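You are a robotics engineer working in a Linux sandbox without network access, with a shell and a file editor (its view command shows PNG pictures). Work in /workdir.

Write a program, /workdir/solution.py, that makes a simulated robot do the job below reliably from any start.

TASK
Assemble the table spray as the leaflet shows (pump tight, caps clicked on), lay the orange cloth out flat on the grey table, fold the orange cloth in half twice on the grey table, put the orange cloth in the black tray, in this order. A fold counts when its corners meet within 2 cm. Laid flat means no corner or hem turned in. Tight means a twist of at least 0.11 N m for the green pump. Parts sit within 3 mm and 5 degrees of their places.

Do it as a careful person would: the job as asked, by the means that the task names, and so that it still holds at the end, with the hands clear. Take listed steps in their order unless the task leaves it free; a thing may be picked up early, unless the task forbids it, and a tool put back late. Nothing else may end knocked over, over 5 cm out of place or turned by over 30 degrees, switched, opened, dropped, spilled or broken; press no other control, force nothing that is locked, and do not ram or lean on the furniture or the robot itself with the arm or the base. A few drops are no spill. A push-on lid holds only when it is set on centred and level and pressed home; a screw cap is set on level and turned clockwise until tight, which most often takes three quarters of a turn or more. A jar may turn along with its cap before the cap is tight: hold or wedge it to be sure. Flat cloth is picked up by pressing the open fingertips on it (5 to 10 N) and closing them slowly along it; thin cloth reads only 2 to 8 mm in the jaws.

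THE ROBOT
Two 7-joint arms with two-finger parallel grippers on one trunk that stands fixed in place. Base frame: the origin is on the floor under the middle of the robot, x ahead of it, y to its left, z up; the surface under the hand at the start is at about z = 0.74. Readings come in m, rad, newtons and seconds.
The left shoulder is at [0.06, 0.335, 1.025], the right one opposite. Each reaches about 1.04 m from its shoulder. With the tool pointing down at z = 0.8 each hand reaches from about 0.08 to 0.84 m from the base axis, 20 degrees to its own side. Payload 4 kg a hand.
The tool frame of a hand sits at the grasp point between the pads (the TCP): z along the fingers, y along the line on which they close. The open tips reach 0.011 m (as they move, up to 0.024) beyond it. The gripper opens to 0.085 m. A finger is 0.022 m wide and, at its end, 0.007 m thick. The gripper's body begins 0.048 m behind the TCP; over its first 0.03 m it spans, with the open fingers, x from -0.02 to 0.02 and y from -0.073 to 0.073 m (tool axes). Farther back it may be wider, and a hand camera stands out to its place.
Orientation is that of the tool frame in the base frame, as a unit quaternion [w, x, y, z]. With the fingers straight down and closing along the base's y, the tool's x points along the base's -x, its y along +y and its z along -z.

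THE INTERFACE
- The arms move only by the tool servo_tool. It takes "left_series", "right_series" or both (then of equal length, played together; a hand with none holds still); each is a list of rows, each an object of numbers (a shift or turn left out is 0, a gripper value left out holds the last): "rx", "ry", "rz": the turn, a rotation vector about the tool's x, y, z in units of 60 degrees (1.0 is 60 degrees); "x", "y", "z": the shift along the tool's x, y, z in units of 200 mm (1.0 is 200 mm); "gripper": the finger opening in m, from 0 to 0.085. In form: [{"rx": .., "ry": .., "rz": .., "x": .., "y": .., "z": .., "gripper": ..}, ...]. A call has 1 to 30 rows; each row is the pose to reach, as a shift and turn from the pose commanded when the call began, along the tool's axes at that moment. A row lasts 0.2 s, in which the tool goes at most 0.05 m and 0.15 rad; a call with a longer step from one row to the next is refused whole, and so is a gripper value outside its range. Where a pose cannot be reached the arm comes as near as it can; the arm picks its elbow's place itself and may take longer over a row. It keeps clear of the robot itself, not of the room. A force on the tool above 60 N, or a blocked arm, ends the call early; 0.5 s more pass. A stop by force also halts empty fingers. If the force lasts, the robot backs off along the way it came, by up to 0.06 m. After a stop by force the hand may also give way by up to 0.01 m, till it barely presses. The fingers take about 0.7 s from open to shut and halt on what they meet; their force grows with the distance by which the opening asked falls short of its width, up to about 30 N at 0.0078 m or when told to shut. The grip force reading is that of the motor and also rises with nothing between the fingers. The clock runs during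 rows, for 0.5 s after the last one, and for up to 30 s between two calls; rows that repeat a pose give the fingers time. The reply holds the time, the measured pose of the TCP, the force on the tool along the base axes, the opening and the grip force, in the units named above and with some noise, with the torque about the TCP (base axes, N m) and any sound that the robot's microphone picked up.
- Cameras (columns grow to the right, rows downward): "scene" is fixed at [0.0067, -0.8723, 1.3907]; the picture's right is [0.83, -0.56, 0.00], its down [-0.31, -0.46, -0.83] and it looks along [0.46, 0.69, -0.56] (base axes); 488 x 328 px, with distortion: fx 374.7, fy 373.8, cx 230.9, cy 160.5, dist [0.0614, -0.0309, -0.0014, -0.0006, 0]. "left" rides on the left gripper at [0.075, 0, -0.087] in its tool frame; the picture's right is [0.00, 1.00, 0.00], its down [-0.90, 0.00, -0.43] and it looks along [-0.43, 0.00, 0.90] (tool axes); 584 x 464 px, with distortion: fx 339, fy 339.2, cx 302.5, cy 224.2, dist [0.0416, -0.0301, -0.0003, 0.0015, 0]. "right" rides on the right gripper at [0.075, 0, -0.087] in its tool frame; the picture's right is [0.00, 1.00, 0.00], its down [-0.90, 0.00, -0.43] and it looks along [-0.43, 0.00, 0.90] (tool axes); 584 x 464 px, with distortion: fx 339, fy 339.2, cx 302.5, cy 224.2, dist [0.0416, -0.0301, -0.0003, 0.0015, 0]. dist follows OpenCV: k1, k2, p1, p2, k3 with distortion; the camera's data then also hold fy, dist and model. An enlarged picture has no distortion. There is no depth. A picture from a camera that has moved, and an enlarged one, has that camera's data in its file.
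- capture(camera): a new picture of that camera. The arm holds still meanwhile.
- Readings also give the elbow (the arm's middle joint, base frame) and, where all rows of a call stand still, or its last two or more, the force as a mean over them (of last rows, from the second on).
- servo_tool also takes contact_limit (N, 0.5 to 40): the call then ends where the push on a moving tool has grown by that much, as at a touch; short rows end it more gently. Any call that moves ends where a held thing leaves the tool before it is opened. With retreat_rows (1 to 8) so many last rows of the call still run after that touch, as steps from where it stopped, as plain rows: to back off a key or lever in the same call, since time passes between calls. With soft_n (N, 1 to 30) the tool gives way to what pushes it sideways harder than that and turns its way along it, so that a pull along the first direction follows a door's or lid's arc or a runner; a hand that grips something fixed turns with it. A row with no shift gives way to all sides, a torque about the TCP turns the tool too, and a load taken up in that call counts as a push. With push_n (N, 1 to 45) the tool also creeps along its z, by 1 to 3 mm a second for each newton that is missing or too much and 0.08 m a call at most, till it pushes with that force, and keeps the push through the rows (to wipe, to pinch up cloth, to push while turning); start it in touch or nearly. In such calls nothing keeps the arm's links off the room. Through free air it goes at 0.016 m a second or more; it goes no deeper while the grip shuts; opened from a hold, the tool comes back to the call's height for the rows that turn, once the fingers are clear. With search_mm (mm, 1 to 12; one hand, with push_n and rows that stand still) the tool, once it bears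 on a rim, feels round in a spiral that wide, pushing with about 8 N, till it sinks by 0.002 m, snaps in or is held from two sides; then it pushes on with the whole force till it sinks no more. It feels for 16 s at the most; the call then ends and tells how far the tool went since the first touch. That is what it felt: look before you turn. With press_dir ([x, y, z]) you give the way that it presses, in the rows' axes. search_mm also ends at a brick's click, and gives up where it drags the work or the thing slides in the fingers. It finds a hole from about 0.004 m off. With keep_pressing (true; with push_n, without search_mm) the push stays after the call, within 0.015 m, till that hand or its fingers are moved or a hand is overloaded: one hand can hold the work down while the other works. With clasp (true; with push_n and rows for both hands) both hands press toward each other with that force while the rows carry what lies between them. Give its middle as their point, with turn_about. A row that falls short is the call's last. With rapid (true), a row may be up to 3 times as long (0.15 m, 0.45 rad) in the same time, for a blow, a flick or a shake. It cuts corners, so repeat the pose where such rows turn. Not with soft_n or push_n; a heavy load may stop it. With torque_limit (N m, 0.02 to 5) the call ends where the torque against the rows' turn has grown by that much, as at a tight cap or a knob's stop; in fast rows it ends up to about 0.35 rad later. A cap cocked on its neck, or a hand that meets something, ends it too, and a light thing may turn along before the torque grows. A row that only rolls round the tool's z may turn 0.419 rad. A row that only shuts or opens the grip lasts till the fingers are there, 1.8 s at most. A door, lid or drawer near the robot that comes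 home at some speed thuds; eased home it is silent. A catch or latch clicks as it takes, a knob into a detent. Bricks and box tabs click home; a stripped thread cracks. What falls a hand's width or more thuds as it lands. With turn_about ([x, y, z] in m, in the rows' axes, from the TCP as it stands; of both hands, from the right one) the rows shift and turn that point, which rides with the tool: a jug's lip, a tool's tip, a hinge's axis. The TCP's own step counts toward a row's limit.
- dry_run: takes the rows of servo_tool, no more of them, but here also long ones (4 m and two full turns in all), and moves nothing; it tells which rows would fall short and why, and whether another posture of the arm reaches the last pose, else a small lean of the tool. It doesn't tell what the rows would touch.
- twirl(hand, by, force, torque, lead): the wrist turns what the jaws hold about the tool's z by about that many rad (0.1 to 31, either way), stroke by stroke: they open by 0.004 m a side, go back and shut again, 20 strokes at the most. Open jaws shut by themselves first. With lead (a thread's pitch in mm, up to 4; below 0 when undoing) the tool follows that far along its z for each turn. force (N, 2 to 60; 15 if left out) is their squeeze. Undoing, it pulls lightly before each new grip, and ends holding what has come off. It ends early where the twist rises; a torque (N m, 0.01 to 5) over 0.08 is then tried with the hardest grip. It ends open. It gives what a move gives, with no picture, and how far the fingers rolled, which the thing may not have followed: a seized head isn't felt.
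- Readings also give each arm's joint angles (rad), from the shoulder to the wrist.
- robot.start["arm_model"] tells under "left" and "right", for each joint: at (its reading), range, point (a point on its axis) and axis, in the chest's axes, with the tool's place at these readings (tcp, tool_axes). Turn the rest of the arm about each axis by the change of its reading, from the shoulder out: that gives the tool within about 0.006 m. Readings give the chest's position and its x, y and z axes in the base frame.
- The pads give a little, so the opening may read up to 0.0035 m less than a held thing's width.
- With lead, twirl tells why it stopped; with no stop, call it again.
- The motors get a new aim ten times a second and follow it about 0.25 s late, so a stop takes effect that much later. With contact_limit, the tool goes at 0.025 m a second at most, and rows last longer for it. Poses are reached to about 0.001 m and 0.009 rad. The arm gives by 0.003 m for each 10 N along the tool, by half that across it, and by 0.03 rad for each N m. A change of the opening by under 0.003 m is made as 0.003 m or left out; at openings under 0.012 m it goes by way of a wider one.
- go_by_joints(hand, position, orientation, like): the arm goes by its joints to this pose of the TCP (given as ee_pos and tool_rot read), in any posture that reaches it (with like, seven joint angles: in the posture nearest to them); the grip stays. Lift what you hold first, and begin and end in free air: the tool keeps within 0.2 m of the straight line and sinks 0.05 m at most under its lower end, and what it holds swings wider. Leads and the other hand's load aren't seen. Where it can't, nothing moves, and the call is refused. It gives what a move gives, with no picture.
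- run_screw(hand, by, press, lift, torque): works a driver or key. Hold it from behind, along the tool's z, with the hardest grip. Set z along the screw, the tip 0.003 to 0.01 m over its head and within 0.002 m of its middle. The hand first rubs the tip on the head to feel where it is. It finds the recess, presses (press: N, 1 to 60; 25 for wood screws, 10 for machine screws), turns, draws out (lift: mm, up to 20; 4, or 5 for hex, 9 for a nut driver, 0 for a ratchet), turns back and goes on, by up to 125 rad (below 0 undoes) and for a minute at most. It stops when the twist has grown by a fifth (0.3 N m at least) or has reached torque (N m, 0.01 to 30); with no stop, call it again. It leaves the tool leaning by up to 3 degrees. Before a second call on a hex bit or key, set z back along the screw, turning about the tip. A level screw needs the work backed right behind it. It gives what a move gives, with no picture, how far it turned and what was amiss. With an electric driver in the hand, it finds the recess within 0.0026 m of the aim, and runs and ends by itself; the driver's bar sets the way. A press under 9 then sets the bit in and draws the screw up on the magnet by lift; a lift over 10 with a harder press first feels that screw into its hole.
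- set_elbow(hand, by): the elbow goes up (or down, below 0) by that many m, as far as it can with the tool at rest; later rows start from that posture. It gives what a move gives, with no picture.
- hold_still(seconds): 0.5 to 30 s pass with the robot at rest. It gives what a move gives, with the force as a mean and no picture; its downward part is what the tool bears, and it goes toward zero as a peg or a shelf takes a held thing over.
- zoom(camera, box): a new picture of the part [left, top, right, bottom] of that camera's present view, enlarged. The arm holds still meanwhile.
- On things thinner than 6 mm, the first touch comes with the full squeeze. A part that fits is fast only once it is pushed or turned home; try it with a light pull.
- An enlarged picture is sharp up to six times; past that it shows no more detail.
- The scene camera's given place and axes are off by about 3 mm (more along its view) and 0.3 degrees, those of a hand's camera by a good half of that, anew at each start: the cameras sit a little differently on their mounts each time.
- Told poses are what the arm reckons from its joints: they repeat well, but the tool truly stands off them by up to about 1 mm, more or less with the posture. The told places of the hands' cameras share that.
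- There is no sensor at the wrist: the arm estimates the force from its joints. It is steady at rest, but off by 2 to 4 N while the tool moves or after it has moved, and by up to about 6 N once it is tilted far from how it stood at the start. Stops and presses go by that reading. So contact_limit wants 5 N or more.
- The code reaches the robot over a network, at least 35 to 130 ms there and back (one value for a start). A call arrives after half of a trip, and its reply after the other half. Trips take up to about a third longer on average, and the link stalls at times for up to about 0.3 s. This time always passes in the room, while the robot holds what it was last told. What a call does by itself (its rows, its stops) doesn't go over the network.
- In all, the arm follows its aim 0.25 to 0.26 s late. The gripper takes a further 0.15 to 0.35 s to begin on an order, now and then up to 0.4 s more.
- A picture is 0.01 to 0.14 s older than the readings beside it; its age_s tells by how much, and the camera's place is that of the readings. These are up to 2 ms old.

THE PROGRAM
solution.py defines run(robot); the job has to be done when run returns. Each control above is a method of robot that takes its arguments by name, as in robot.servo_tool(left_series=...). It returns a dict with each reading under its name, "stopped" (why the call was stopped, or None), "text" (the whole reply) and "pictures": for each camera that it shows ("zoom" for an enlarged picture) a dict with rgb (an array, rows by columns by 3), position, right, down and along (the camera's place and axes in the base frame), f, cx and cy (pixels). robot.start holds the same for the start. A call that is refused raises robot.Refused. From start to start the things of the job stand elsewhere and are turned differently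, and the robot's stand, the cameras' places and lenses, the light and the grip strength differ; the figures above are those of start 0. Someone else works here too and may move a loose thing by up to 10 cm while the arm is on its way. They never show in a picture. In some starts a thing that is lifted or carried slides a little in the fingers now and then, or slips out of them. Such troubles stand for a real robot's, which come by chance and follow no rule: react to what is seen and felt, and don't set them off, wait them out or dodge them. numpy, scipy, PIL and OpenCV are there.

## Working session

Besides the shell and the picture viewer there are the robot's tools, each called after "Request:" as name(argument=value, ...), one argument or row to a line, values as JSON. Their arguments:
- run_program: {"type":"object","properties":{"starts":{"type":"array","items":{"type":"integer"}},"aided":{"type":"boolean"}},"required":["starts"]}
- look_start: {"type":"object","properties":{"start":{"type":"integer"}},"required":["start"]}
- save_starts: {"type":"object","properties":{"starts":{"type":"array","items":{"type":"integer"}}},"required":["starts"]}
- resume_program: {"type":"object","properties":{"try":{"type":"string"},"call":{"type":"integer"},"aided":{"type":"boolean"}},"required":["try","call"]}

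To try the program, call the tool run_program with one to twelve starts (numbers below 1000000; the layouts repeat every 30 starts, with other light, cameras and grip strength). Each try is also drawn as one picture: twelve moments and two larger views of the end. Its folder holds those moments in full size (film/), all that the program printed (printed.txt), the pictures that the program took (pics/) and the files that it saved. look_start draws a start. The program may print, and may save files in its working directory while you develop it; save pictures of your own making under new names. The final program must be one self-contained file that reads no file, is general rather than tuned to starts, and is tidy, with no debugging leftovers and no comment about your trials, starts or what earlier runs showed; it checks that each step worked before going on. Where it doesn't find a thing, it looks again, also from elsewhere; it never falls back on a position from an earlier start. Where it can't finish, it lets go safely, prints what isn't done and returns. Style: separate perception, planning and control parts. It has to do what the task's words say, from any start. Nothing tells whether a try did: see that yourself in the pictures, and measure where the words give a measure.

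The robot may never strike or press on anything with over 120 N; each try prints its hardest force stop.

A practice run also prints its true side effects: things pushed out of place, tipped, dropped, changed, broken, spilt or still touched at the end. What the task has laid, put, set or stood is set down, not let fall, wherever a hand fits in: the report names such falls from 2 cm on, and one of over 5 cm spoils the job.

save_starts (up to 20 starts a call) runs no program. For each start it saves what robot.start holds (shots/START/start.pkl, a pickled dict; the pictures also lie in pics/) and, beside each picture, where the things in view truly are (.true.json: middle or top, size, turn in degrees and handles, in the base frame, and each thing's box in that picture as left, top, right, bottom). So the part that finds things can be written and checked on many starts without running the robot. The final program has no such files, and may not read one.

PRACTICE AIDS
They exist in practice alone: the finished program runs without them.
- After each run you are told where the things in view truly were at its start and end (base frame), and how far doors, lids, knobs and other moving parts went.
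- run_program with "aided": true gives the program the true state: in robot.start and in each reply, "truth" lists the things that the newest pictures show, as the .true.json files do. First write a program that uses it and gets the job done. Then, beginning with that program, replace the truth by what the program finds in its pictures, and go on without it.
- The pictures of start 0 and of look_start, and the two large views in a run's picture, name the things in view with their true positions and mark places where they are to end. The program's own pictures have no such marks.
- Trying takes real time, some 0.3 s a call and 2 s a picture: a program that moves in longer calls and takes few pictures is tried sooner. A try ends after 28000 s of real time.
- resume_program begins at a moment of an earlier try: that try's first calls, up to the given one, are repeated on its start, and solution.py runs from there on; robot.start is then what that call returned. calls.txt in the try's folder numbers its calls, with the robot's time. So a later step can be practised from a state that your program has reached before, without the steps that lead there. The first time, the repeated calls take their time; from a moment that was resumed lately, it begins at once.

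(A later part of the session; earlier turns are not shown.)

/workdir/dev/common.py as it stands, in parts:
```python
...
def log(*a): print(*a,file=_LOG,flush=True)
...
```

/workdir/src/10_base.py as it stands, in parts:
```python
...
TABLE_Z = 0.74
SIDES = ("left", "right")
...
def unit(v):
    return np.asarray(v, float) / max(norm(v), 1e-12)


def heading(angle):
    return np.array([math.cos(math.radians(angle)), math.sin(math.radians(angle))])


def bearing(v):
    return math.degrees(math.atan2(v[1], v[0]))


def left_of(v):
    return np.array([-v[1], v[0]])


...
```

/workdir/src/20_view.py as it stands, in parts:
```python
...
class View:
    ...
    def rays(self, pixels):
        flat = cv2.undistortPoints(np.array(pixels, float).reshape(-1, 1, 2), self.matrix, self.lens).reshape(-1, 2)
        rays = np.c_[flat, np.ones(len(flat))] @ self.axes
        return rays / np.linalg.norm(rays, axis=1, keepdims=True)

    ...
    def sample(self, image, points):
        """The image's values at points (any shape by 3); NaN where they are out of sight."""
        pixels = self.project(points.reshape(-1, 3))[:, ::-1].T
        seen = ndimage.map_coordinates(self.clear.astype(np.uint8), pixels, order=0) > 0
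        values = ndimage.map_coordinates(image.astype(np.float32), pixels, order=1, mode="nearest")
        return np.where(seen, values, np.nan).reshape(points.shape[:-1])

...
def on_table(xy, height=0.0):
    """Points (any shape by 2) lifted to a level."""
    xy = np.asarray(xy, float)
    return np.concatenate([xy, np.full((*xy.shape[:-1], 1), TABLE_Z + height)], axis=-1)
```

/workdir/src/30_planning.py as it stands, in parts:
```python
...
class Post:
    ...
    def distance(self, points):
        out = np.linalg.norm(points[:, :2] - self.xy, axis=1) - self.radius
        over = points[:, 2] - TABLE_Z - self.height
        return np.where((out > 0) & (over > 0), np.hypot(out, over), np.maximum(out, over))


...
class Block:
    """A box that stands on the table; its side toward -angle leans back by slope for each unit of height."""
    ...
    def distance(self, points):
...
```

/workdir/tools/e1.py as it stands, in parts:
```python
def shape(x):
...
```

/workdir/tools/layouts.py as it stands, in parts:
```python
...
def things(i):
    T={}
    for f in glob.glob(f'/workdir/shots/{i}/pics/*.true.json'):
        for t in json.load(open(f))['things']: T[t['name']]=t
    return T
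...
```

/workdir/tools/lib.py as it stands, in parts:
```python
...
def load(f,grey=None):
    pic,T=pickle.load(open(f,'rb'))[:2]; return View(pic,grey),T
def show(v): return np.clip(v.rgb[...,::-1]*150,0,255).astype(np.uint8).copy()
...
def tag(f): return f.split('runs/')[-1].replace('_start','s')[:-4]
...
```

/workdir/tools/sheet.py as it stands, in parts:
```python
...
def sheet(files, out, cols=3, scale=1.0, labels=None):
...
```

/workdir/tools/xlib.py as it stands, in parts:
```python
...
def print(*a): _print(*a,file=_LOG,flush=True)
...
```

```bash
cd /workdir && cat src/40_control.py src/42_cloth_work.py tools/build.sh dev/common.py dev/rec.py tools/lib.py
```

```text
# ======================================================================================
# Control
# ======================================================================================

MAX_ROWS = 30
FAST, GENTLE, SLOW = 0.045, 0.025, 0.008          # metres a row
TURN_STEP = 7.5                                   # degrees a row
TRAVEL_Z = 0.95


class Arms:
    """Both arms, their grippers and the cameras."""

    def __init__(self, robot):
        self.robot = robot
        self.state = dict(robot.start)

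    def call(self, control, **arguments):
        reply = getattr(self.robot, control)(**arguments)
        self.state.update(reply)
        return reply

    # ---- readings

    def pose(self, side):
        """The measured pose, its yaw counted so that it tells how far the wrist is wound up."""
        pose = Pose.from_reading(self.state[side + "_ee_pos"], self.state[side + "_tool_rot"])
        roll = math.degrees(self.state[side + "_joint angles"][6]) * (1 if side == "right" else -1)
        return replace(pose, yaw=nearest_turn(pose.yaw, neutral_yaw(side, pose) + roll))

    def opening(self, side):
        return self.state[side + "_opening"]

    def force(self, side):
        return np.array(self.state[side + "_wrist_force"])

    # ---- motion

    def play(self, tracks, grips=None, **options):
        """Runs through a list of poses for each hand, one a row; grips holds an opening or one for each row."""
        count = len(next(iter(tracks.values())))
        grips = {side: np.broadcast_to(grip, count) for side, grip in (grips or {}).items()}
        for first in range(0, count, MAX_ROWS):
            series = {}
            for side, track in tracks.items():
                rows = self._rows(self.pose(side), track[first:first + MAX_ROWS])
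                for row, grip in zip(rows, grips[side][first:] if side in grips else ()):
                    row["gripper"] = float(grip)
                series[side + "_series"] = rows
            reply = self.call("servo_tool", **series, **options)
            if reply["stopped"] or any("out of reach" in key for key in reply):
                break
        return reply

    @staticmethod
    def _rows(origin, poses):
        """Rows from origin through the poses; a step that is too long is cut down to what a row allows."""
        back, rows = origin.axes.T, []
        shift, turn = np.zeros(3), Rotation.identity()
        for pose in poses:
            step = back @ (pose.p - origin.p) - shift
            twist = (turn.inv() * Rotation.from_matrix(back @ pose.axes)).as_rotvec()
            shift = shift + step * min(1.0, 0.049 / max(norm(step), 1e-9))
            turn = turn * Rotation.from_rotvec(twist * min(1.0, 0.147 / max(norm(twist), 1e-9)))
            values = [*(shift / 0.2), *(turn.as_rotvec(degrees=True) / 60.0)]
            rows.append(dict(zip(("x", "y", "z", "rx", "ry", "rz"), map(float, values))))
        return rows

    def tracks(self, routes, speed, wound=False):
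        """Poses, one a row, that take each hand through its waypoints, the hands in step."""
        last = {side: self.pose(side) for side in routes}
        tracks = {side: [] for side in routes}
        for waypoints in zip(*routes.values()):
            goals = dict(zip(routes, waypoints))
            if not wound:
                goals = {side: replace(goal, yaw=neutral_yaw(side, goal) + wrist_roll(side, goal))
                         for side, goal in goals.items()}
            rows = max(max(norm(goal.p - last[side].p) / speed,
                           math.hypot(goal.yaw - last[side].yaw, norm(goal.lean - last[side].lean)) / TURN_STEP)
                       for side, goal in goals.items())
            rows = max(1, math.ceil(rows))
            for side, goal in goals.items():
                tracks[side] += [last[side].toward(goal, (k + 1) / rows) for k in range(rows)]
            last = goals
        return tracks

    def move_all(self, routes, speed=FAST, grips=None, rest=0, **options):
        tracks = self.tracks(routes, speed)
        return self.play({side: track + track[-1:] * rest for side, track in tracks.items()}, grips, **options)

    def move(self, side, *waypoints, speed=FAST, grip=None, rest=0, **options):
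        return self.move_all({side: waypoints}, speed, None if grip is None else {side: grip}, rest, **options)

    def miss(self, side, goal):
        return norm(self.pose(side).p - goal.p)

    def settle(self, side, goal, within=0.0004):
        """Corrects the last fraction of a millimetre."""
        for _ in range(3):
            if self.miss(side, goal) < within:
                break
            self.move(side, goal, speed=SLOW, rest=1)

    def stand(self, sides, grips, **options):
        """Rows without motion, one for each opening in grips."""
        return self.call("servo_tool", **{side + "_series": [{"gripper": float(grip)} for grip in grips]
                                          for side in sides}, **options)

    def grip(self, side, opening):
        self.stand([side], [opening])
        return self.opening(side)


    # ---- travel

    def go(self, poses, grip=None):
        """Takes hands to poses by way of a height that clears what stands on the table; the others are parked."""
        goals = {side: poses.get(side, parked(side)) for side in SIDES}
        leaving = [side for side in SIDES if side not in poses and self.miss(side, goals[side]) > 0.02]
        for sides in (leaving, list(poses)):
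            if sides:
                routes = {side: [self.pose(side).at_z(max(self.pose(side).p[2], TRAVEL_Z)),
                                 goals[side].at_z(max(goals[side].p[2], TRAVEL_Z)), goals[side]] for side in sides}
                self.move_all(routes, grips={side: grip for side in sides if side in poses and grip is not None})

    def go_alone(self, side, pose, grip=None):
        self.go({side: pose}, grip)

    # ---- pictures

    def capture(self, side):
        return View(self.call("capture", camera=side)["pictures"][side])

    def zoom(self, side, view, points, margin):
        """An enlarged picture of the part of the present view that holds the points."""
        return View(self.call("zoom", camera=side, box=view.box_round(points, margin))["pictures"]["zoom"], view.grey)


class ClothWork:
    """Lays the cloth flat, folds it twice and puts it in the tray."""

    def __init__(self, arms, room, mat):
        self.arms, self.room, self.mat = arms, room, mat
        self.place = room.cloth
        self.chance = np.random.default_rng(0)

    def look(self, height=0.5):
        """The whole cloth, from straight above."""
        for spot in [self.place] + [self.place + 0.15 * heading(angle) for angle in (0, 90, 180, 270)]:
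            for _ in range(3):
                side, pose = plan_view(spot, height, self.room.solids())
                self.arms.go_alone(side, pose, 0.085)
                view = self.arms.capture(side)
                cloth = find_cloth(view)
                if cloth is None:
                    break
                if cloth.whole and norm(cloth.centre - view.origin[:2]) < 0.06:
                    close = find_cloth(self.arms.zoom(side, view, on_table(cloth.outline), 14))
                    self.place = cloth.centre
                    return close if close is not None and close.whole else cloth
                spot, height = cloth.centre, height if cloth.whole else 0.55
            if cloth is not None:
                self.place = cloth.centre
                return cloth
        raise Trouble("the cloth is nowhere to be seen")

    def pinch(self, poses, opening, press):
        """Presses the open pads on the cloth and closes them along it; tells whether each hand has some."""
        arms = self.arms
        arms.go(poses={side: pose.raised(0.05) for side, pose in poses.items()}, grip=opening)
        arms.move_all({side: [pose.raised(0.008)] for side, pose in poses.items()}, speed=0.012, contact_limit=15)
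        arms.stand(poses, [opening] * 7, push_n=press)
        arms.stand(poses, [*np.linspace(opening, 0, 5)[1:], 0], push_n=press)
        arms.move_all({side: [arms.pose(side).raised(0.012)] for side in poses}, speed=0.006)
        return self.holding(poses)

    def holding(self, sides):
        return all(self.arms.opening(side) > 0.0007 for side in sides)

    def let_go(self, sides, opening):
        arms = self.arms
        arms.stand(sides, [opening])
        backed = {side: arms.pose(side).shifted(-0.035 * arms.pose(side).axes[:, 2]) for side in sides}
        arms.move_all({side: [pose, pose.raised(0.06)] for side, pose in backed.items()}, speed=0.015)

    def stretch(self, hang, span, most):
        """Moves the hands apart until the cloth between them is taut; gives their distance then."""
        arms = self.arms
        for _ in range(3):
            arms.move_all(hang(most), speed=0.004, contact_limit=5)
            line = arms.pose("left").p - arms.pose("right").p
            span = min(most, span + norm(line) - norm(hang(span)["left"][0].p - hang(span)["right"][0].p))
            if (arms.force("right") - arms.force("left")) @ unit(line) > 3.0 or span > most - 0.004:
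                break
        return span - 0.004

    def lay(self, plan):
        """Lifts the cloth by two places, lets it hang and draws it down onto the mat."""
        arms, mat = self.arms, self.mat
        if not self.pinch(plan.pinches, HEM_PINCH, 7):
            return self.let_go(SIDES, 0.055)
        held = {side: arms.pose(side) for side in SIDES}
        line = held["left"].p[:2] - held["right"].p[:2]
        slack = max(min(norm(line), plan.span) - 0.015, 0.11)

        def hang(span):
            return {side: [fingertips([mat.end - LAY_STROKE + 0.08, y], 0.34, plan.hangs[side].yaw, plan.hangs[side].lean)]
                    for side, y in hang_places(mat, plan.span, plan.corner_side).items()
                    for y in [y + (span - plan.span) / 2 * (1 if side == "left" else -1)]}

        arms.move_all(swing_round(held, {side: poses[0] for side, poses in hang(slack).items()}), speed=0.03)
        span = self.stretch(hang, slack, min(plan.span + 0.06, 0.29))
        hanging = 0.27 + 0.35 * max(0.0, HOLD_SPAN - span)
        strokes = {side: lay_stroke(mat, y, plan.hangs[side].yaw, plan.hangs[side].lean, hanging)
                   for side, y in hang_places(mat, span, plan.corner_side).items()}
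        self.draw_down(strokes, 0.016)
        self.let_go(SIDES, 0.055)
        self.place = mat.centre + AHEAD * 0.02

    def draw_down(self, routes, speed):
        """Runs the routes, with a rest for the cloth to hang still before their last three poses."""
        self.arms.move_all({side: route[:-3] for side, route in routes.items()}, speed=0.016, rest=2)
        self.arms.move_all({side: route[-3:] for side, route in routes.items()}, speed=speed)

    def lift_and_lay(self, routes, opening, press, release):
        if self.pinch({side: route[0] for side, route in routes.items()}, opening, press):
            self.draw_down({side: route[1:] for side, route in routes.items()}, 0.011)
        self.let_go(list(routes), release)
#!/bin/bash
# build.sh [dev files...]: src only if none
cd /workdir
if [ $# -eq 0 ]; then cat src/*.py > solution.py; else cat src/*.py dev/starts.py dev/common.py "$@" > solution.py; fi
python3 -m py_compile solution.py && date
import pickle, time
_LOG=open('log.txt','w')
def log(*a): print(*a,file=_LOG,flush=True)
TRUTH={}
np.set_printoptions(precision=4,suppress=True,linewidth=200)
def start_id(robot):
    p=np.array(robot.start['left_ee_pos']+robot.start['right_ee_pos'])
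    return int(np.argmin(np.abs(np.array(STARTS)-p).sum(1)))
_call=Arms.call
_N=[0]
def _logged(self,control,**kw):
    rep=_call(self,control,**kw); _N[0]+=1
    for t in rep.get('truth') or []: TRUTH[t['name']]=t
    if control not in('capture','zoom'):
        sides=[s for s in SIDES if s+'_series' in kw or kw.get('hand')==s]
        opt={k:v for k,v in kw.items() if not k.endswith('series')}
        s=''.join(f" {h[0].upper()} {rep[h+'_ee_pos']} y{self.pose(h).yaw:.0f} l{np.round(self.pose(h).lean)} F{rep[h+'_wrist_force']} o{rep[h+'_opening']} g{rep[h+'_finger_force']:.0f}" for h in sides)
        extra={k:v for k,v in rep.items() if not k.startswith(('left_','right_','chest','left joints','right joints')) and k not in('text','truth','pictures','time_s','stopped') and not k.startswith('stopped in')}
        log(f"  [{_N[0]}] {rep['time_s']} {control[:5]} {opt or ''}{s} {(rep['stopped'] or '').replace('the force on the tool changed by as much as was asked','TOUCH').replace('stopped in row','r').split('; the commanded pose now')[0][:160]} {extra or ''}")
    return rep
Arms.call=_logged
def cl(tag=''):
    t=TRUTH['orange cloth']; log('CLOTH',tag,t['own_corners'],t['lies_open'],t['top_z']); return np.array(t['own_corners'])
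def snap(arms,cam,name,box=None):
    pic=arms.call('capture',camera=cam)['pictures'][cam] if box is None else arms.call('zoom',camera=cam,box=[int(b) for b in box])['pictures']['zoom']
    pickle.dump((pic,dict(TRUTH)),open(f'{_N[0]:03d}_{name}.pkl','wb')); return pic
def tipshot(arms,side,name,w=70):
    return snap(arms,side,name,[302-w,275-w*0.9,302+w,275+w*0.7])
def sym(side,p,closing,lean=(0,0)):
    c=[Pose(p,closing+k,np.array(lean,float)) for k in(90,-90)]
    return min(c,key=lambda q:abs(wrist_roll(side,q)))
_cap,_zoom=Arms.capture,Arms.zoom
SAVE=[True]
def _save(v,kind):
    if SAVE[0]: pickle.dump((_PIC[0],dict(TRUTH),v.grey),open(f'{_N[0]:03d}_{kind}.pkl','wb'))
    return v
_PIC=[None]; _vinit=View.__init__
def _init(self,p,grey=None): _PIC[0]=p; _vinit(self,p,grey)
View.__init__=_init
Arms.capture=lambda s,*a,**k:_save(_cap(s,*a,**k),'cap')
Arms.zoom=lambda s,*a,**k:_save(_zoom(s,*a,**k),'zoom')
def mm(a): return np.round(np.array(a)*1000).astype(int).tolist()
def spread(tag):
    C=np.array(TRUTH['orange cloth']['own_corners']); d=(C-C.mean(0))[:,:2]
    log('SPREAD',tag,mm(d),'z',mm(C[:,2]-TABLE_Z),'max',mm(max(norm((a-b)[:2]) for a in C for b in C)),TRUTH['orange cloth']['lies_open']); return max(norm((a-b)[:2]) for a in C for b in C)
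import glob,pickle,sys,os
for _f in sorted(glob.glob('/workdir/src/*.py')):
    exec(compile(open(_f).read(),_f,'exec'))
sys.path.insert(0,'/workdir/tools')
from sheet import sheet
np.set_printoptions(precision=4,suppress=True,linewidth=200)
def load(f,grey=None):
    pic,T=pickle.load(open(f,'rb'))[:2]; return View(pic,grey),T
def show(v): return np.clip(v.rgb[...,::-1]*150,0,255).astype(np.uint8).copy()
def ortho(v,img,c,half,res=0.001,h=0.004):
    g=np.arange(-half,half,res); P=np.stack(np.meshgrid(c[0]-g,c[1]-g,indexing='ij'),-1); P=on_table(P,h)
    if img.ndim==3: return np.nan_to_num(np.stack([v.sample(img[...,k],P) for k in range(3)],-1))
    return np.nan_to_num(v.sample(img,P))
def tag(f): return f.split('runs/')[-1].replace('_start','s')[:-4]
if os.path.exists('/workdir/v/a.png'): os.remove('/workdir/v/a.png')
```

```bash
cd /workdir && ls runs/014_start1 | head -50; python3 - <<'E'
import json
t=json.load(open('shots/1/pics/000_scene.true.json'))
print(json.dumps(t)[:5000])
E
cat tools/sheet.py tools/layouts.py; grep -n "def survey_shots" -A22 dev/clothlib.py; grep -n "def true_solids" -A22 dev/clothlib.py
```

```text
002_far0left.pkl
003_far0right.pkl
005_far1left.pkl
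006_far1right.pkl
008_top0left.pkl
009_top0right.pkl
011_top1left.pkl
012_top1right.pkl
014_heap.pkl
022_hangleft.pkl
023_hangright.pkl
028_freeleft.pkl
029_freeright.pkl
031_lay0.pkl
039_hangleft.pkl
040_hangright.pkl
045_freeleft.pkl
046_freeright.pkl
048_lay1.pkl
056_hangleft.pkl
057_hangright.pkl
062_freeleft.pkl
063_freeright.pkl
065_lay2.pkl
073_hangleft.pkl
074_hangright.pkl
079_freeleft.pkl
080_freeright.pkl
082_lay3.pkl
calls.txt
film
film.png
log.txt
pics
printed.txt
solution.py
{"time_s": 0.0, "things": [{"name": "white mister bottle", "centre": [0.492, 0.312, 0.803], "size": [0.042, 0.042, 0.127], "yaw": 27.0, "tilt": 0, "foot_top_z": [0.74, 0.867], "box": [115, 99, 133, 141]}, {"name": "yellow neck ring", "centre": [0.496, 0.222, 0.744], "size": [0.032, 0.032, 0.009], "yaw": -32.0, "tilt": 0, "foot_top_z": [0.74, 0.749], "box": [135, 146, 146, 155]}, {"name": "green pump", "centre": [0.676, 0.231, 0.809], "size": [0.029, 0.029, 0.118], "yaw": -87.0, "tilt": 0, "foot_top_z": [0.75, 0.868], "box": [186, 94, 196, 108]}, {"name": "spray button", "centre": [0.618, 0.135, 0.748], "size": [0.016, 0.016, 0.017], "yaw": 144.0, "tilt": 0, "foot_top_z": [0.74, 0.757], "box": [189, 145, 195, 153]}, {"name": "blue cover", "centre": [0.412, 0.104, 0.756], "size": [0.029, 0.029, 0.033], "yaw": 83.0, "tilt": 0, "foot_top_z": [0.74, 0.773], "box": [123, 170, 137, 186]}, {"name": "orange cloth", "centre": [0.561, -0.037, 0.756], "corners": [[0.408, -0.033, 0.754], [0.475, -0.1, 0.741], [0.66, -0.093, 0.758], [0.59, 0.057, 0.749]], "top_z": 0.79, "own_corners": [[0.639, 0.032, 0.751], [0.617, -0.061, 0.741], [0.66, -0.093, 0.758], [0.408, -0.033, 0.754]], "lies_open": 0.33, "box": [153, 160, 251, 217]}, {"name": "grey table", "top": [0.63, -0.01, 0.74], "size": [1.2, 0.68], "yaw":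 -90.0}, {"name": "cloth tray", "top": [0.555, -0.313, 0.744], "size": [0.214, 0.214], "yaw": -68.0}, {"name": "pump stand", "centre": [0.676, 0.231, 0.786], "size": [0.06, 0.056, 0.092], "yaw": -87.0, "tilt": 0, "foot_top_z": [0.74, 0.832], "box": [180, 102, 205, 138]}, {"name": "black tray", "centre": [0.555, -0.313, 0.755], "size": [0.22, 0.22, 0.03], "yaw": -68.0, "tilt": 0, "foot_top_z": [0.74, 0.77], "box": [205, 204, 342, 320]}, {"name": "leaflet", "centre": [0.854, 0.16, 0.873], "size": [0.42, 0.193, 0.265], "yaw": -88.0, "tilt": 0, "foot_top_z": [0.74, 1.005], "box": [195, 21, 323, 166]}]}
import sys, numpy as np, cv2
def sheet(files, out, cols=3, scale=1.0, labels=None):
    ims=[cv2.imread(f) if isinstance(f,str) else f for f in files]
    ims=[cv2.resize(i,None,fx=scale,fy=scale,interpolation=cv2.INTER_AREA if scale<1 else cv2.INTER_CUBIC) for i in ims]
    h=max(i.shape[0] for i in ims); w=max(i.shape[1] for i in ims)
    rows=(len(ims)+cols-1)//cols
    S=np.zeros((rows*h,cols*w,3),np.uint8)
    for k,i in enumerate(ims):
        r,c=divmod(k,cols); S[r*h:r*h+i.shape[0],c*w:c*w+i.shape[1]]=i
        lab=labels[k] if labels else (files[k].replace('/pics','')[-28:] if isinstance(files[k],str) else str(k))
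        cv2.putText(S,lab,(c*w+3,r*h+14),0,0.45,(0,255,255),1)
    cv2.imwrite(out,S)
if __name__=='__main__':
    sheet(sys.argv[4:],sys.argv[1],int(sys.argv[2]),float(sys.argv[3]))
import json,glob,numpy as np
def things(i):
    T={}
    for f in glob.glob(f'/workdir/shots/{i}/pics/*.true.json'):
        for t in json.load(open(f))['things']: T[t['name']]=t
    return T
if __name__=='__main__':
  for i in range(30):
    T=things(i); e=T['grey table']['top'][0]-0.34; ty=T['grey table']['top'][1]
    s=f"{i:2d} e{e:.2f} ty{ty:+.2f}"
    L=T.get('leaflet')
    if L:
        a=np.radians(L['yaw']+90); n=np.array([np.cos(a),np.sin(a)]); t=np.array([-n[1],n[0]]); c=np.array(L['centre'][:2])-n*0.0965
        p,q=c-t*0.21,c+t*0.21; s+=f" foot({p[0]:.2f},{p[1]:+.2f})-({q[0]:.2f},{q[1]:+.2f})"
    for n,k in(('cloth tray','T'),('pump stand','S'),('white mister bottle','B'),('orange cloth','C')):
        t=T.get(n)
        if t: c=t.get('top') or t['centre']; s+=f" {k}({c[0]:.2f},{c[1]:+.2f}"+(f",{t['yaw']%90:.0f})" if k=='T' else ')')
    print(s)
154:def survey_shots(arms):
155-    for k,y in enumerate((0.12,0.24)):
156-        arms.move_all({s:[Pose(np.array([0.42,y*g,1.08]),0.,np.array([30.,0]))] for s,g in zip(SIDES,(1,-1))})
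157-        for s in SIDES: snap(arms,s,f'far{k}{s}')
158-    for k,(x,y) in enumerate(((0.56,0.30),(0.42,0.16))):
159-        arms.move_all({s:[Pose(np.zeros(3),180.,np.array([20.,0])).placing(CAMERA_AT,at([x,y*g],0.44))] for s,g in zip(SIDES,(1,-1))})
160-        for s in SIDES: snap(arms,s,f'top{k}{s}')
2:def true_solids():
3-    S=[]
4-    for n,t in TRUTH.items():
5-        if n=='leaflet': S.append(Block(np.array(t['centre'][:2]),t['yaw']+90,(0.0965,0.21),0.265,0.52))
6-        elif n=='cloth tray': S.append(Block(np.array(t['top'][:2]),t['yaw'],(0.11,0.11),0.03))
7-        elif n in('white mister bottle','pump stand','green pump','blue cover'): S.append(Post(np.array(t['centre'][:2]),t['size'][0]*(0.68 if n=='pump stand' else 0.5),t['foot_top_z'][1]-TABLE_Z))
8-    return S
9-def tip(xy,h,yaw,lean=(0,0),w=W): return Pose(np.zeros(3),yaw,np.array(lean,float)).placing([0,0,tip_reach(w)],at(xy,h))
10-def park(side): return Pose(np.array([0.33,0.47 if side=='left' else -0.47,1.02]),180.)
11-def overhead(arms,xy,name,h=0.44):
12-    side='right' if xy[1]<0.02 else 'left'; other='left' if side=='right' else 'right'
13-    opts=[]
14-    for yaw in (90,135,180,225,270):
15-      for back in (0,0.05,0.1):
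16-        q=Pose(np.zeros(3),yaw,-heading(yaw)*12+[back*110,0]).placing(CAMERA_AT,at(xy-[back,0]+heading(yaw)*-0.03,h)); opts.append((fitness(side,[q],0.085,[])-back*0.1-abs(yaw-180)*1e-5,q))
17-    q=best(opts)[1]
18-    arms.move_all({side:[arms.pose(side).at_z(0.95),q],other:[arms.pose(other).at_z(0.95),park(other)]},grips={side:0.085})
19-    snap(arms,side,name); return cl(name)
20-def pinch_all(arms,Q,f=6,w=W):
21-    arms.move_all({s:[arms.pose(s).at_z(max(0.95,arms.pose(s).p[2])),q.at_z(0.93),q.raised(0.04)] for s,q in Q.items()},grips={s:w for s in Q})
22-    arms.move_all({s:[q.raised(0.005)] for s,q in Q.items()},speed=0.012)
23-    arms.stand(list(Q),[w]*6,push_n=f)
24-    arms.stand(list(Q),list(np.linspace(w,0,5)[1:])+[0],push_n=f)
```

```bash
cd /workdir && cat > tools/s1.py <<'E'
exec(open('/workdir/tools/lib.py').read())
ims=[];lab=[]
for s in (7,13):
  for f in sorted(glob.glob(f'runs/014_start{s}/*far*.pkl')+glob.glob(f'runs/014_start{s}/*top*.pkl')):
    v,T=load(f); ims.append(show(v)); lab.append(tag(f))
sheet(ims,'v/a.png',4,0.7,lab)
E
python3 tools/s1.py; python3 tools/layouts.py
```

```text
 0 e0.19 ty-0.11 foot(0.66,-0.23)-(0.67,+0.19) T(0.38,-0.45,78) S(0.38,+0.12) B(0.61,+0.16) C(0.36,-0.08)
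 1 e0.29 ty-0.01 foot(0.76,-0.05)-(0.75,+0.37) T(0.56,-0.31,22) S(0.68,+0.23) B(0.49,+0.31) C(0.56,-0.04)
 2 e0.24 ty-0.01 foot(0.64,-0.06)-(0.71,+0.35) T(0.47,-0.36,71) S(0.47,+0.23) B(0.55,+0.14) C(0.44,-0.05)
 3 e0.19 ty-0.06 foot(0.64,-0.23)-(0.65,+0.19) T(0.36,-0.36,53) S(0.51,+0.28) B(0.37,+0.28) C(0.43,-0.04)
 4 e0.29 ty-0.11 T(0.49,-0.40,74) S(0.69,+0.09) B(0.51,+0.05) C(0.53,-0.12)
 5 e0.19 ty+0.09 T(0.44,-0.28,70) S(0.49,+0.42) B(0.33,+0.28) C(0.36,+0.05)
 6 e0.19 ty+0.04 T(0.38,-0.27,74) S(0.38,+0.26) B(0.59,+0.31) C(0.41,+0.09)
 7 e0.24 ty+0.09 T(0.41,-0.23,77) S(0.58,+0.41) B(0.44,+0.20) C(0.46,+0.06)
 8 e0.34 ty-0.11 T(0.61,-0.48,76) S(0.66,+0.19) B(0.55,+0.06) C(0.57,-0.15)
 9 e0.19 ty+0.09 T(0.44,-0.27,54) S(0.34,+0.33) B(0.43,+0.43) C(0.37,+0.05)
10 e0.24 ty-0.06 T(0.55,-0.38,55) S(0.49,+0.29) B(0.31,+0.22) C(0.45,-0.09)
11 e0.24 ty+0.09 T(0.39,-0.24,12) S(0.55,+0.38) B(0.30,+0.21) C(0.48,+0.09)
12 e0.34 ty+0.09 T(0.54,-0.26,5) S(0.71,+0.40) B(0.48,+0.35) C(0.53,+0.13)
13 e0.19 ty+0.04 foot(0.63,-0.10)-(0.60,+0.32) T(0.33,-0.28,82) S(0.35,+0.34) B(0.42,+0.26) C(0.41,+0.01)
14 e0.29 ty-0.01 foot(0.75,-0.27)-(0.62,+0.13) T(0.47,-0.30,88) S(0.68,+0.25) B(0.56,+0.24) C(0.56,-0.04)
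15 e0.24 ty+0.04 foot(0.70,-0.00)-(0.71,+0.42) T(0.53,-0.30,32) S(0.40,+0.36) B(0.59,+0.24) C(0.51,-0.00)
16 e0.24 ty+0.04 foot(0.63,-0.22)-(0.65,+0.20) T(0.45,-0.26,7) S(0.47,+0.38) B(0.34,+0.28) C(0.48,+0.00)
17 e0.34 ty-0.01 T(0.62,-0.30,15) S(0.64,+0.22) B(0.41,+0.29) C(0.53,-0.03)
18 e0.24 ty-0.06 foot(0.66,-0.13)-(0.64,+0.29) T(0.51,-0.43,81) S(0.50,+0.17) B(0.59,+0.06) C(0.46,-0.09)Traceback (most recent call last):
  File "/workdir/tools/layouts.py", line 9, in <module>
    T=things(i); e=T['grey table']['top'][0]-0.34; ty=T['grey table']['top'][1]
                   ~^^^^^^^^^^^^^^
KeyError: 'grey table'
```

View /workdir/v/a.png

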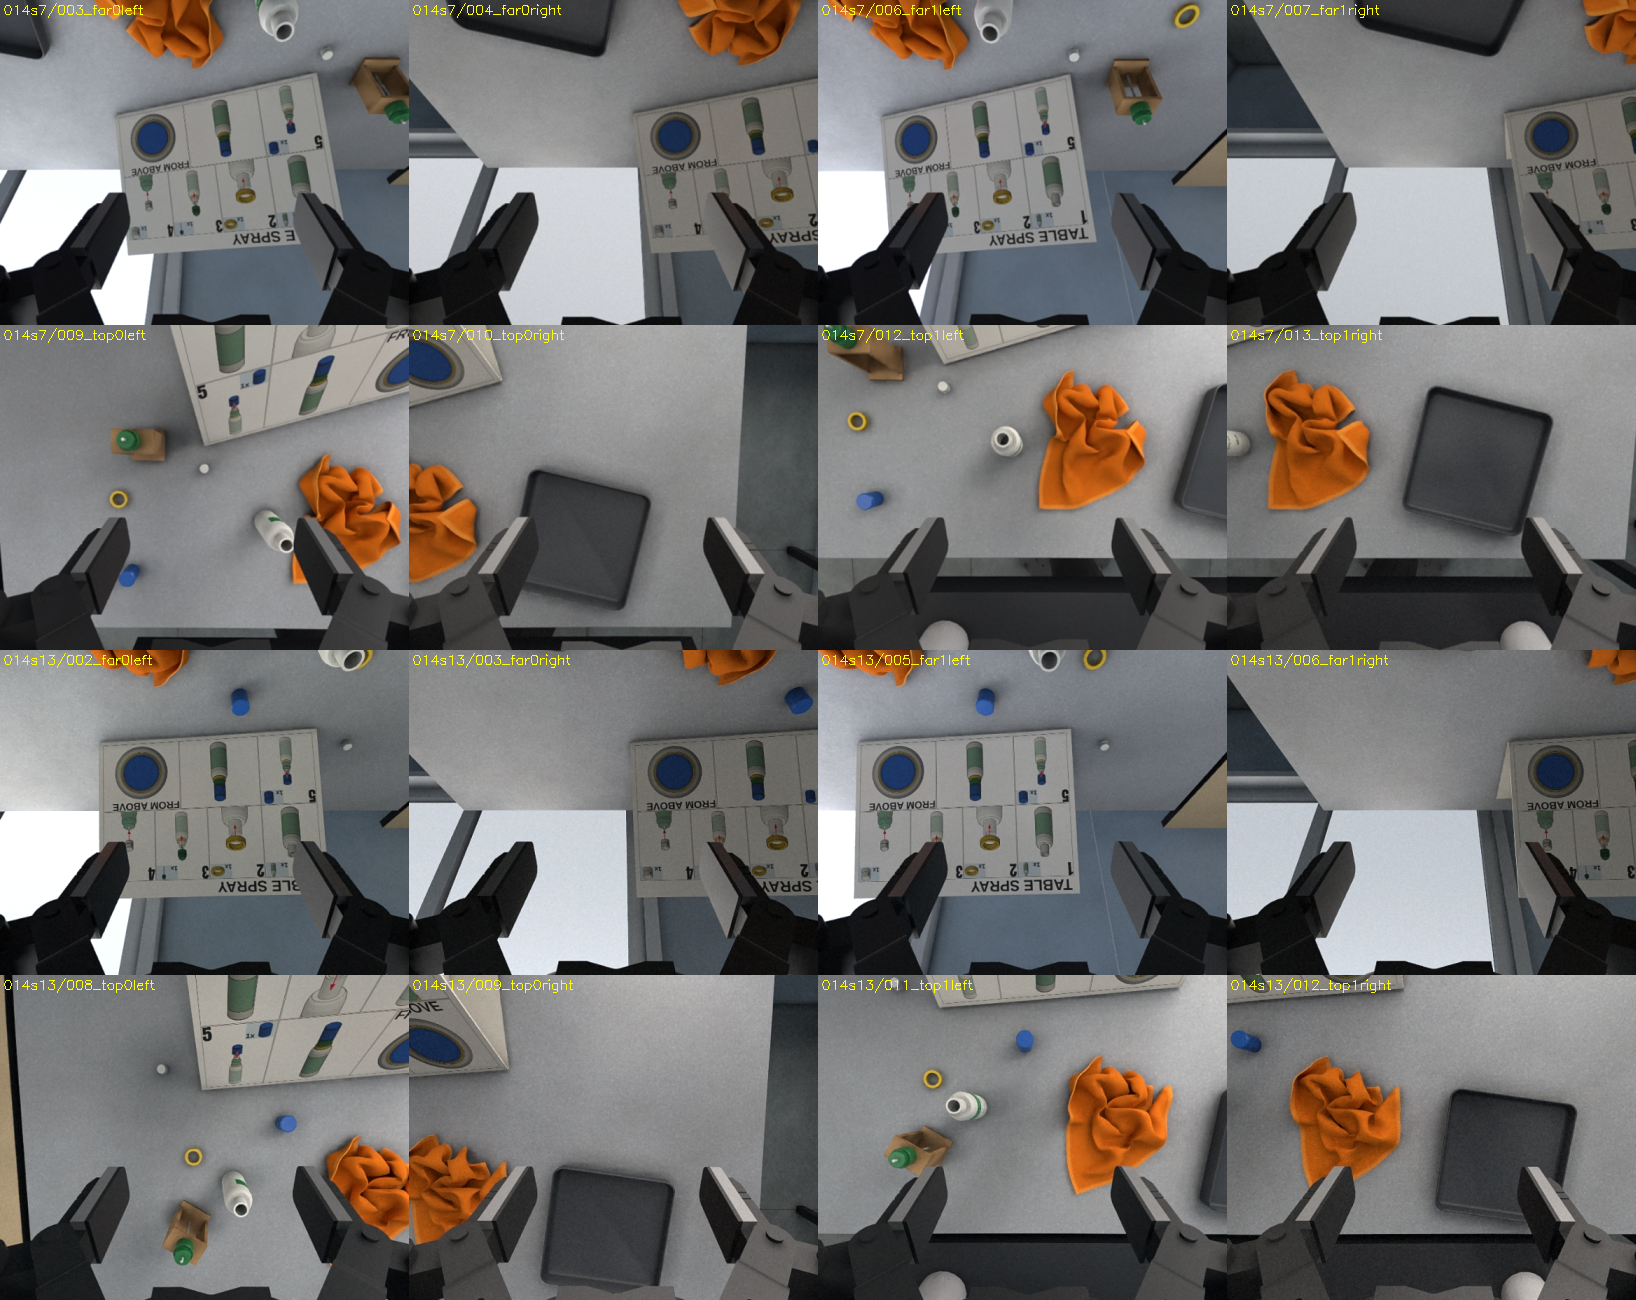

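```bash
cd /workdir && cat > src/24_room.py <<'E'
# ======================================================================================
# Perception: the table's edge, the tray and the leaflet
# ======================================================================================

TRAY_HALF, TRAY_HEIGHT, TRAY_FLOOR = 0.11, 0.03, 0.004
LEAFLET_HALF, LEAFLET_HEIGHT = (0.0965, 0.21), 0.265


def grid(low, high, step):
    return np.stack(np.meshgrid(*(np.arange(a, b, step) for a, b in zip(low, high)), indexing="ij"), axis=-1)


def mean_seen(values, axis=0):
    """The mean of what is not NaN; zero where all is."""
    return np.nansum(values, axis=axis) / np.maximum(np.isfinite(values).sum(axis=axis), 1)


def find_edge(views):
    """The x of the table's near edge: the farthest long step up from dark to the table's grey."""
    places = on_table(grid((0.1, -0.4), (0.5, 0.4), 0.002))
    steps = []
    for view in views:
        light = view.sample(view.rgb.max(axis=2), places)
        steps.append(np.clip(np.log((light[4:] + 0.03) / (light[:-4] + 0.03)), -0.3, 0.3) * (light[4:] > 0.45))
    steps = np.concatenate(steps, axis=1)
    strength = mean_seen(steps, axis=1) * (np.isfinite(steps).sum(axis=1) > 100)
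    strong = np.flatnonzero(strength > 0.7 * strength.max())
    return float(places[strong[-1], 0, 0]) if strength.max() > 0.1 else None


def tray_contrast(view, shade, places, angle):
    """How much darker than just outside it is just inside the rim of a tray at each of the places."""
    along = np.linspace(-0.09, 0.09, 13)[:, None]
    sides = [[heading(angle + turn) * (TRAY_HALF + out) + heading(angle + turn + 90) * along
              for turn in (0, 90, 180, 270)] for out in (0.005, -0.005)]
    outer, inner = view.sample(shade, on_table(np.array(sides)[..., None, :] + places, TRAY_HEIGHT))
    return np.sqrt(np.clip(np.nan_to_num(outer - inner, nan=0.1).mean(axis=1), 0.0, 0.8)).mean(axis=0)


def find_tray(view):
    """(how clearly it shows, the tray): a square with a dark rim."""
    shade = np.log(view.rgb.max(axis=2) + 0.05)
    pixel = (view.origin[2] - TABLE_Z) / view.matrix[0, 0]
    middle, angle = view.origin[:2], 45.0
    for reach, step, swing, turn in ((0.3, 0.012, 45, 7.5), (0.016, 0.003, 8, 2), (0.003, 0.0007, 2, 0.5)):
        smooth = cv2.GaussianBlur(shade, (0, 0), max(0.6 * step, 0.002) / pixel)
        places = grid(middle - reach, middle + reach, step).reshape(-1, 2)
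        angles = angle + np.arange(-swing, swing, turn)
        scores = np.array([tray_contrast(view, smooth, places, angle) for angle in angles])
        row, column = np.unravel_index(np.argmax(scores), scores.shape)
        middle, angle = places[column], float(angles[row])
    return float(scores.max()), Block(middle, angle, (TRAY_HALF, TRAY_HALF), TRAY_HEIGHT)


def stereo_points(first, second):
    """The places in space of the details that both views show."""
    sift, details = cv2.SIFT_create(contrastThreshold=0.015), []
    for view in (first, second):
        image = cv2.resize(np.clip(view.rgb.mean(axis=2) * 170, 0, 255).astype(np.uint8), None, fx=2, fy=2)
        keys, marks = sift.detectAndCompute(image, cv2.resize(view.clear.astype(np.uint8), None, fx=2, fy=2))
        if len(keys) < 2:
            return np.zeros((0, 3))
        details.append((view.rays([np.array(key.pt) / 2 - 0.25 for key in keys]), marks))
    pairs = [(a.queryIdx, a.trainIdx) for a, b in cv2.BFMatcher().knnMatch(details[0][1], details[1][1], k=2)
             if a.distance < 0.8 * b.distance]
    a, b = (rays[[pair[k] for pair in pairs]] for k, (rays, _) in enumerate(details))
    base, normal = second.origin - first.origin, np.cross(a, b)
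    square = np.maximum((normal ** 2).sum(axis=1), 1e-9)
    points = first.origin + a * ((np.cross(base, b) * normal).sum(axis=1) / square)[:, None]
    return points[np.abs(normal @ base) / np.sqrt(square) < 0.002]


def find_leaflet(points):
    """The leaflet, from the details that lie in one steep plane above the table; None if there is no such plane."""
    points = points[(points[:, 2] > TABLE_Z + 0.015) & (points[:, 2] < TABLE_Z + 0.3)
                    & (points[:, 0] > 0.4) & (points[:, 0] < 1.1)]
    if len(points) < 25:
        return None
    terms = np.c_[np.ones(len(points)), points[:, 1], points[:, 2] - TABLE_Z]
    trios = np.random.default_rng(0).integers(len(points), size=(400, 3))
    planes = np.einsum("nij,nj->ni", np.linalg.pinv(terms[trios]), points[trios, 0])
    fits = (np.abs(planes @ terms.T - points[:, 0]) < 0.005) & (np.abs(planes[:, 1:]) < 1.0).all(axis=1, keepdims=True)
    face = fits[np.argmax(fits.sum(axis=1))]
    if face.sum() < 25:
        return None
    foot, skew, slope = np.linalg.lstsq(terms[face], points[face, 0], rcond=None)[0]
    back = unit([1.0, -skew])
    across = np.sort(points[face, :2] @ left_of(back))
    middle = (across[1] + across[-2]) / 2
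    unsure = max(0.0, LEAFLET_HALF[1] - (across[-2] - middle) - 0.01)
    return Block(back * (foot * back[0] + LEAFLET_HALF[0]) + left_of(back) * middle, bearing(back),
                 (LEAFLET_HALF[0], LEAFLET_HALF[1] + unsure), LEAFLET_HEIGHT, slope * back[0])

E
cat > tools/t3.py <<'E'
exec(open('/workdir/tools/lib.py').read())
import time
for d in sorted(glob.glob('runs/014_start*')):
    V={};T={}
    for f in glob.glob(d+'/*far*.pkl')+glob.glob(d+'/*top*.pkl'):
        v,t=load(f); V[f.split('_')[-1][:-4]]=v
        for k,x in t.items(): T.setdefault(k,x)
    t0=time.time()
    P=np.vstack([stereo_points(V['far0'+s],V['far1'+s]) for s in SIDES]); L=find_leaflet(P); t1=time.time()
    e=find_edge([V[k] for k in V if 'top' in k]); t2=time.time()
    tr=[find_tray(V[k]) for k in('top0right','top1right')]; t3=time.time()
    s=f"{d[9:]:8s} edge {1000*(e-T['grey table']['top'][0]+0.34):+.0f}"
    l=T['leaflet']; s+=f" leaf n{len(P)} {np.round((L.xy-l['centre'][:2])*1000)} a{L.angle-l['yaw']-90:+.1f} w{L.half[1]:.3f} s{L.slope:.2f}"
    t=T['cloth tray']
    for sc,b in tr: s+=f" tray {sc:.2f} {np.round((b.xy-t['top'][:2])*1000)} a{(b.angle-t['yaw']+45)%90-45:+.1f}"
    print(s,f'{t1-t0:.1f} {t2-t1:.1f} {t3-t2:.1f}')
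E
python3 tools/t3.py
```

```text
start1   edge -12 leaf n283 [-0. 16.] a+0.2 w0.229 s0.57 tray 0.78 [-1.  0.] a+0.0 tray 0.66 [-10.   3.] a+0.5 0.9 0.1 0.7
start10  edge -10 leaf n436 [-5.  6.] a-0.4 w0.221 s0.59 tray 0.75 [-5.  6.] a-1.0 tray 0.62 [-5.  5.] a+1.0 0.8 0.1 0.7
start11  edge -8 leaf n476 [-4.  4.] a+0.6 w0.217 s0.58 tray 0.68 [ 3. -1.] a+0.0 tray 0.73 [ 1. -1.] a-1.5 0.7 0.1 0.7Traceback (most recent call last):
  File "/workdir/tools/t3.py", line 13, in <module>
    l=T['leaflet']; s+=f" leaf n{len(P)} {np.round((L.xy-l['centre'][:2])*1000)} a{L.angle-l['yaw']-90:+.1f} w{L.half[1]:.3f} s{L.slope:.2f}"
      ~^^^^^^^^^^^
KeyError: 'leaflet'
```

```bash
cd /workdir && python3 - <<'E'
import re
s=open('tools/t3.py').read()
s=s.replace("    t0=time.time()\n","    from layouts import things\n    for k,x in things(int(d.split('start')[1])).items(): T.setdefault(k,x)\n    t0=time.time()\n")
s=s.replace("l=T['leaflet'];","l=T.get('leaflet',dict(centre=[0,0],yaw=-90));")
open('tools/t3.py','w').write(s)
E
python3 tools/t3.py
```

```text
start1   edge -12 leaf n283 [-0. 16.] a+0.2 w0.229 s0.57 tray 0.78 [-1.  0.] a+0.0 tray 0.66 [-10.   3.] a+0.5 0.9 0.1 0.7
start10  edge -10 leaf n436 [-5.  6.] a-0.4 w0.221 s0.59 tray 0.75 [-5.  6.] a-1.0 tray 0.62 [-5.  5.] a+1.0 0.8 0.1 0.7
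start11  edge -8 leaf n476 [-4.  4.] a+0.6 w0.217 s0.58 tray 0.68 [ 3. -1.] a+0.0 tray 0.73 [ 1. -1.] a-1.5 0.7 0.1 0.7
start12  edge -12 leaf n442 [816.  33.] a-3.2 w0.210 s0.58 tray 0.76 [-1. -1.] a+0.0 tray 0.57 [-10.   4.] a-2.0 0.9 0.1 0.7
start13  edge -10 leaf n397 [-4. 10.] a+0.1 w0.217 s0.58 tray 0.62 [1. 3.] a-1.0 tray 0.69 [-5.  4.] a+1.0 0.8 0.1 0.7
start15  edge -14 leaf n373 [-2. -6.] a-1.2 w0.210 s0.58 tray 0.77 [-1.  2.] a-0.5 tray 0.66 [-4.  5.] a+0.0 0.8 0.1 0.7
start17  edge -12 leaf n295 [-4. 18.] a-0.4 w0.232 s0.58 tray 0.76 [-8. -2.] a-0.5 tray 0.49 [-14.   4.] a+3.5 0.8 0.1 0.7
start20  edge -8 leaf n467 [842. -54.] a-7.2 w0.212 s0.58 tray 0.78 [2. 0.] a-0.5 tray 0.68 [-5.  6.] a+0.0 0.8 0.1 0.7
start6   edge -6 leaf n396 [-4. -6.] a+0.1 w0.210 s0.57 tray 0.67 [4. 0.] a-1.5 tray 0.70 [-2.  3.] a-1.0 0.7 0.1 0.7
start7   edge -10 leaf n450 [-1. -1.] a+0.1 w0.213 s0.58 tray 0.72 [1. 2.] a-1.5 tray 0.76 [-5.  4.] a-0.5 0.7 0.1 0.7
```

```bash
cd /workdir && cat > src/26_parts.py <<'E'
# ======================================================================================
# Perception: the parts of the spray
# ======================================================================================


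@dataclass(frozen=True)
class Part:
    """A round part. From above it shows a disc, its mark; the other heights are counted from its own underside."""
    name: str
    colour: str
    radius: float
    height: float
    mark_radius: float
    mark_height: float
    stands: float = 0.0                           # its underside over the table, before it is fitted


BOTTLE = Part("bottle", "hole", 0.021, 0.127, 0.0075, 0.127)
RING = Part("yellow ring", "yellow", 0.016, 0.009, 0.016, 0.009)
PUMP = Part("green pump", "green", 0.0145, 0.118, 0.0145, 0.098, 0.010)
BUTTON = Part("spray button", "white", 0.008, 0.017, 0.008, 0.017)
COVER = Part("blue cover", "blue", 0.0145, 0.033, 0.0145, 0.033)
PARTS = (BOTTLE, RING, PUMP, BUTTON, COVER)


def likeness(view, colour):
    """An image that is high where the picture has that colour."""
    red, green, blue = np.moveaxis(cv2.GaussianBlur(view.rgb, (0, 0), 0.7), 2, 0) + 0.06
    if colour in ("white", "hole"):
        return np.log(np.minimum(np.minimum(red, green), blue)) * (1 if colour == "white" else -1)
    lead = {"yellow": np.minimum(np.log(green / blue), 2 * np.log(1.45 * green / red)),
            "green": np.log(green / np.maximum(red, blue)) * 1.5,
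            "blue": np.log(blue / np.maximum(red, green)) * 1.5}[colour]
    return np.clip(lead, 0.0, 0.5)


def hidden_by(solid, view, places, height):
    """Whether the solid stands between the camera and the places at that height."""
    points = on_table(places.reshape(-1, 2), height)
    shares = (np.linspace(height, solid.height, 7) - height) / (view.origin[2] - TABLE_Z - height)
    gaps = [solid.distance(points + (view.origin - points) * share) for share in shares]
    return (np.min(gaps, axis=0) < 0.004).reshape(places.shape[:-1])


def mark_scores(view, part, places, step, height):
    """For each place of a grid: how far the part's mark there would stand out on its three weakest sides."""
    image = view.sample(likeness(view, part.colour), on_table(places, height))
    unseen, image = np.isnan(image), np.nan_to_num(image)
    size = round(0.026 / step)
    x, y = np.mgrid[-size:size + 1, -size:size + 1] * step
    out, octant = np.hypot(x, y) - part.mark_radius, (np.degrees(np.arctan2(y, x)) + 22.5) % 360 // 45

    def mean_over(cells):
        return cv2.filter2D(image, -1, cells / cells.sum())

    body = (out < -0.0007) & (out > (-0.0045 if part is RING else -0.008))
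    around = (out > 0.0012) & (out < (0.009 if part is BOTTLE else 0.006))
    inside = mean_over(body)
    sides = np.sort([inside - mean_over(around & (octant == k)) for k in range(8)], axis=0)
    scores = np.minimum(sides[2:5].mean(axis=0), 0.6)
    if part is BOTTLE:
        scores = np.minimum(scores, 0.35 - mean_over(around))
    if part is BUTTON:
        scores = np.minimum(scores, inside + 0.25)
    return np.where(ndimage.maximum_filter(unseen, round(2 * part.mark_radius / step) + 3), np.nan, scores)


def find_part(views, part, low, high, solids=(), height=None, step=0.0015):
    """(how clearly it shows, its place): the best place within a box, as all the views that see it judge it."""
    height = part.stands + part.mark_height if height is None else height
    places, scores = grid(np.array(low) - 0.03, np.array(high) + 0.03, step), []
    for view in views:
        score = ndimage.maximum_filter(np.nan_to_num(mark_scores(view, part, places, step, height), nan=-9.0), 3)
        for solid in solids:
            coarse = hidden_by(solid, view, places[::4, ::4], height)
            score[np.kron(coarse, np.ones((4, 4), bool))[:score.shape[0], :score.shape[1]]] = -9.0
        scores.append(np.where(score > -9.0, score, np.nan))
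    total = np.nansum(scores, axis=0) / (np.isfinite(scores).sum(axis=0) + 0.7)
    index = np.unravel_index(np.argmax(ndimage.gaussian_filter(total, 0.8)), total.shape)
    return float(total[index]), places[index]

E
cat > tools/t4.py <<'E'
exec(open('/workdir/tools/lib.py').read())
import time
from layouts import things
NM=dict(zip(PARTS,("white mister bottle","yellow neck ring","green pump","spray button","blue cover")))
for d in sorted(glob.glob('runs/014_start*')):
    V={};T={}
    for f in sorted(glob.glob(d+'/*far*.pkl')+glob.glob(d+'/*top*.pkl')):
        v,t=load(f); V[f.split('_')[-1][:-4]]=v
        for k,x in t.items(): T.setdefault(k,x)
    for k,x in things(int(d.split('start')[1])).items(): T.setdefault(k,x)
    P=np.vstack([stereo_points(V['far0'+s],V['far1'+s]) for s in SIDES]); L=find_leaflet(P); t0=time.time()
    s=f"{d[9:]:8s}"
    for p in PARTS:
        sc,xy=find_part([V[k] for k in('top0left','top1left','far1left')],p,(0.25,-0.05),(0.78,0.55),[L])
        s+=f" {p.name[-4:]} {sc:.2f} {np.round((xy-T[NM[p]]['centre'][:2])*1000)}"
    print(s,f'{time.time()-t0:.1f}')
E
python3 tools/t4.py
```

```text
start1   ttle 0.36 [-0. -0.] ring 0.30 [-1.  1.] pump 0.26 [ 0. -0.] tton 0.35 [-2. -0.] over 0.26 [-1.  1.] 1.2
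start10  ttle 0.29 [4. 0.] ring 0.21 [3. 1.] pump 0.35 [2. 0.] tton 0.31 [3. 1.] over 0.27 [1. 0.] 1.2
start11  ttle 0.25 [ 3. -2.] ring 0.24 [ 2. -2.] pump 0.34 [4. 3.] tton 0.24 [ 4. -0.] over 0.31 [ 2. -1.] 1.2
start12  ttle 0.34 [1. 2.] ring 0.18 [1. 4.] pump 0.23 [8. 6.] tton 0.32 [0. 3.] over 0.31 [2. 2.] 1.2
start13  ttle 0.36 [0. 0.] ring 0.26 [1. 3.] pump 0.25 [ 8. -1.] tton 0.26 [0. 1.] over 0.31 [ 0. -0.] 1.2
start15  ttle 0.30 [-0.  3.] ring 0.29 [-0.  2.] pump 0.32 [-4.  6.] tton 0.33 [-1.  2.] over 0.26 [-1.  1.] 1.3
start17  ttle 0.38 [-0. -0.] ring 0.30 [-1.  3.] pump 0.27 [-1.  2.] tton 0.35 [-1.  0.] over 0.26 [-2.  1.] 1.2Traceback (most recent call last):
  File "/workdir/tools/t4.py", line 15, in <module>
    s+=f" {p.name[-4:]} {sc:.2f} {np.round((xy-T[NM[p]]['centre'][:2])*1000)}"
                                               ~^^^^^^^
KeyError: 'spray button'
```

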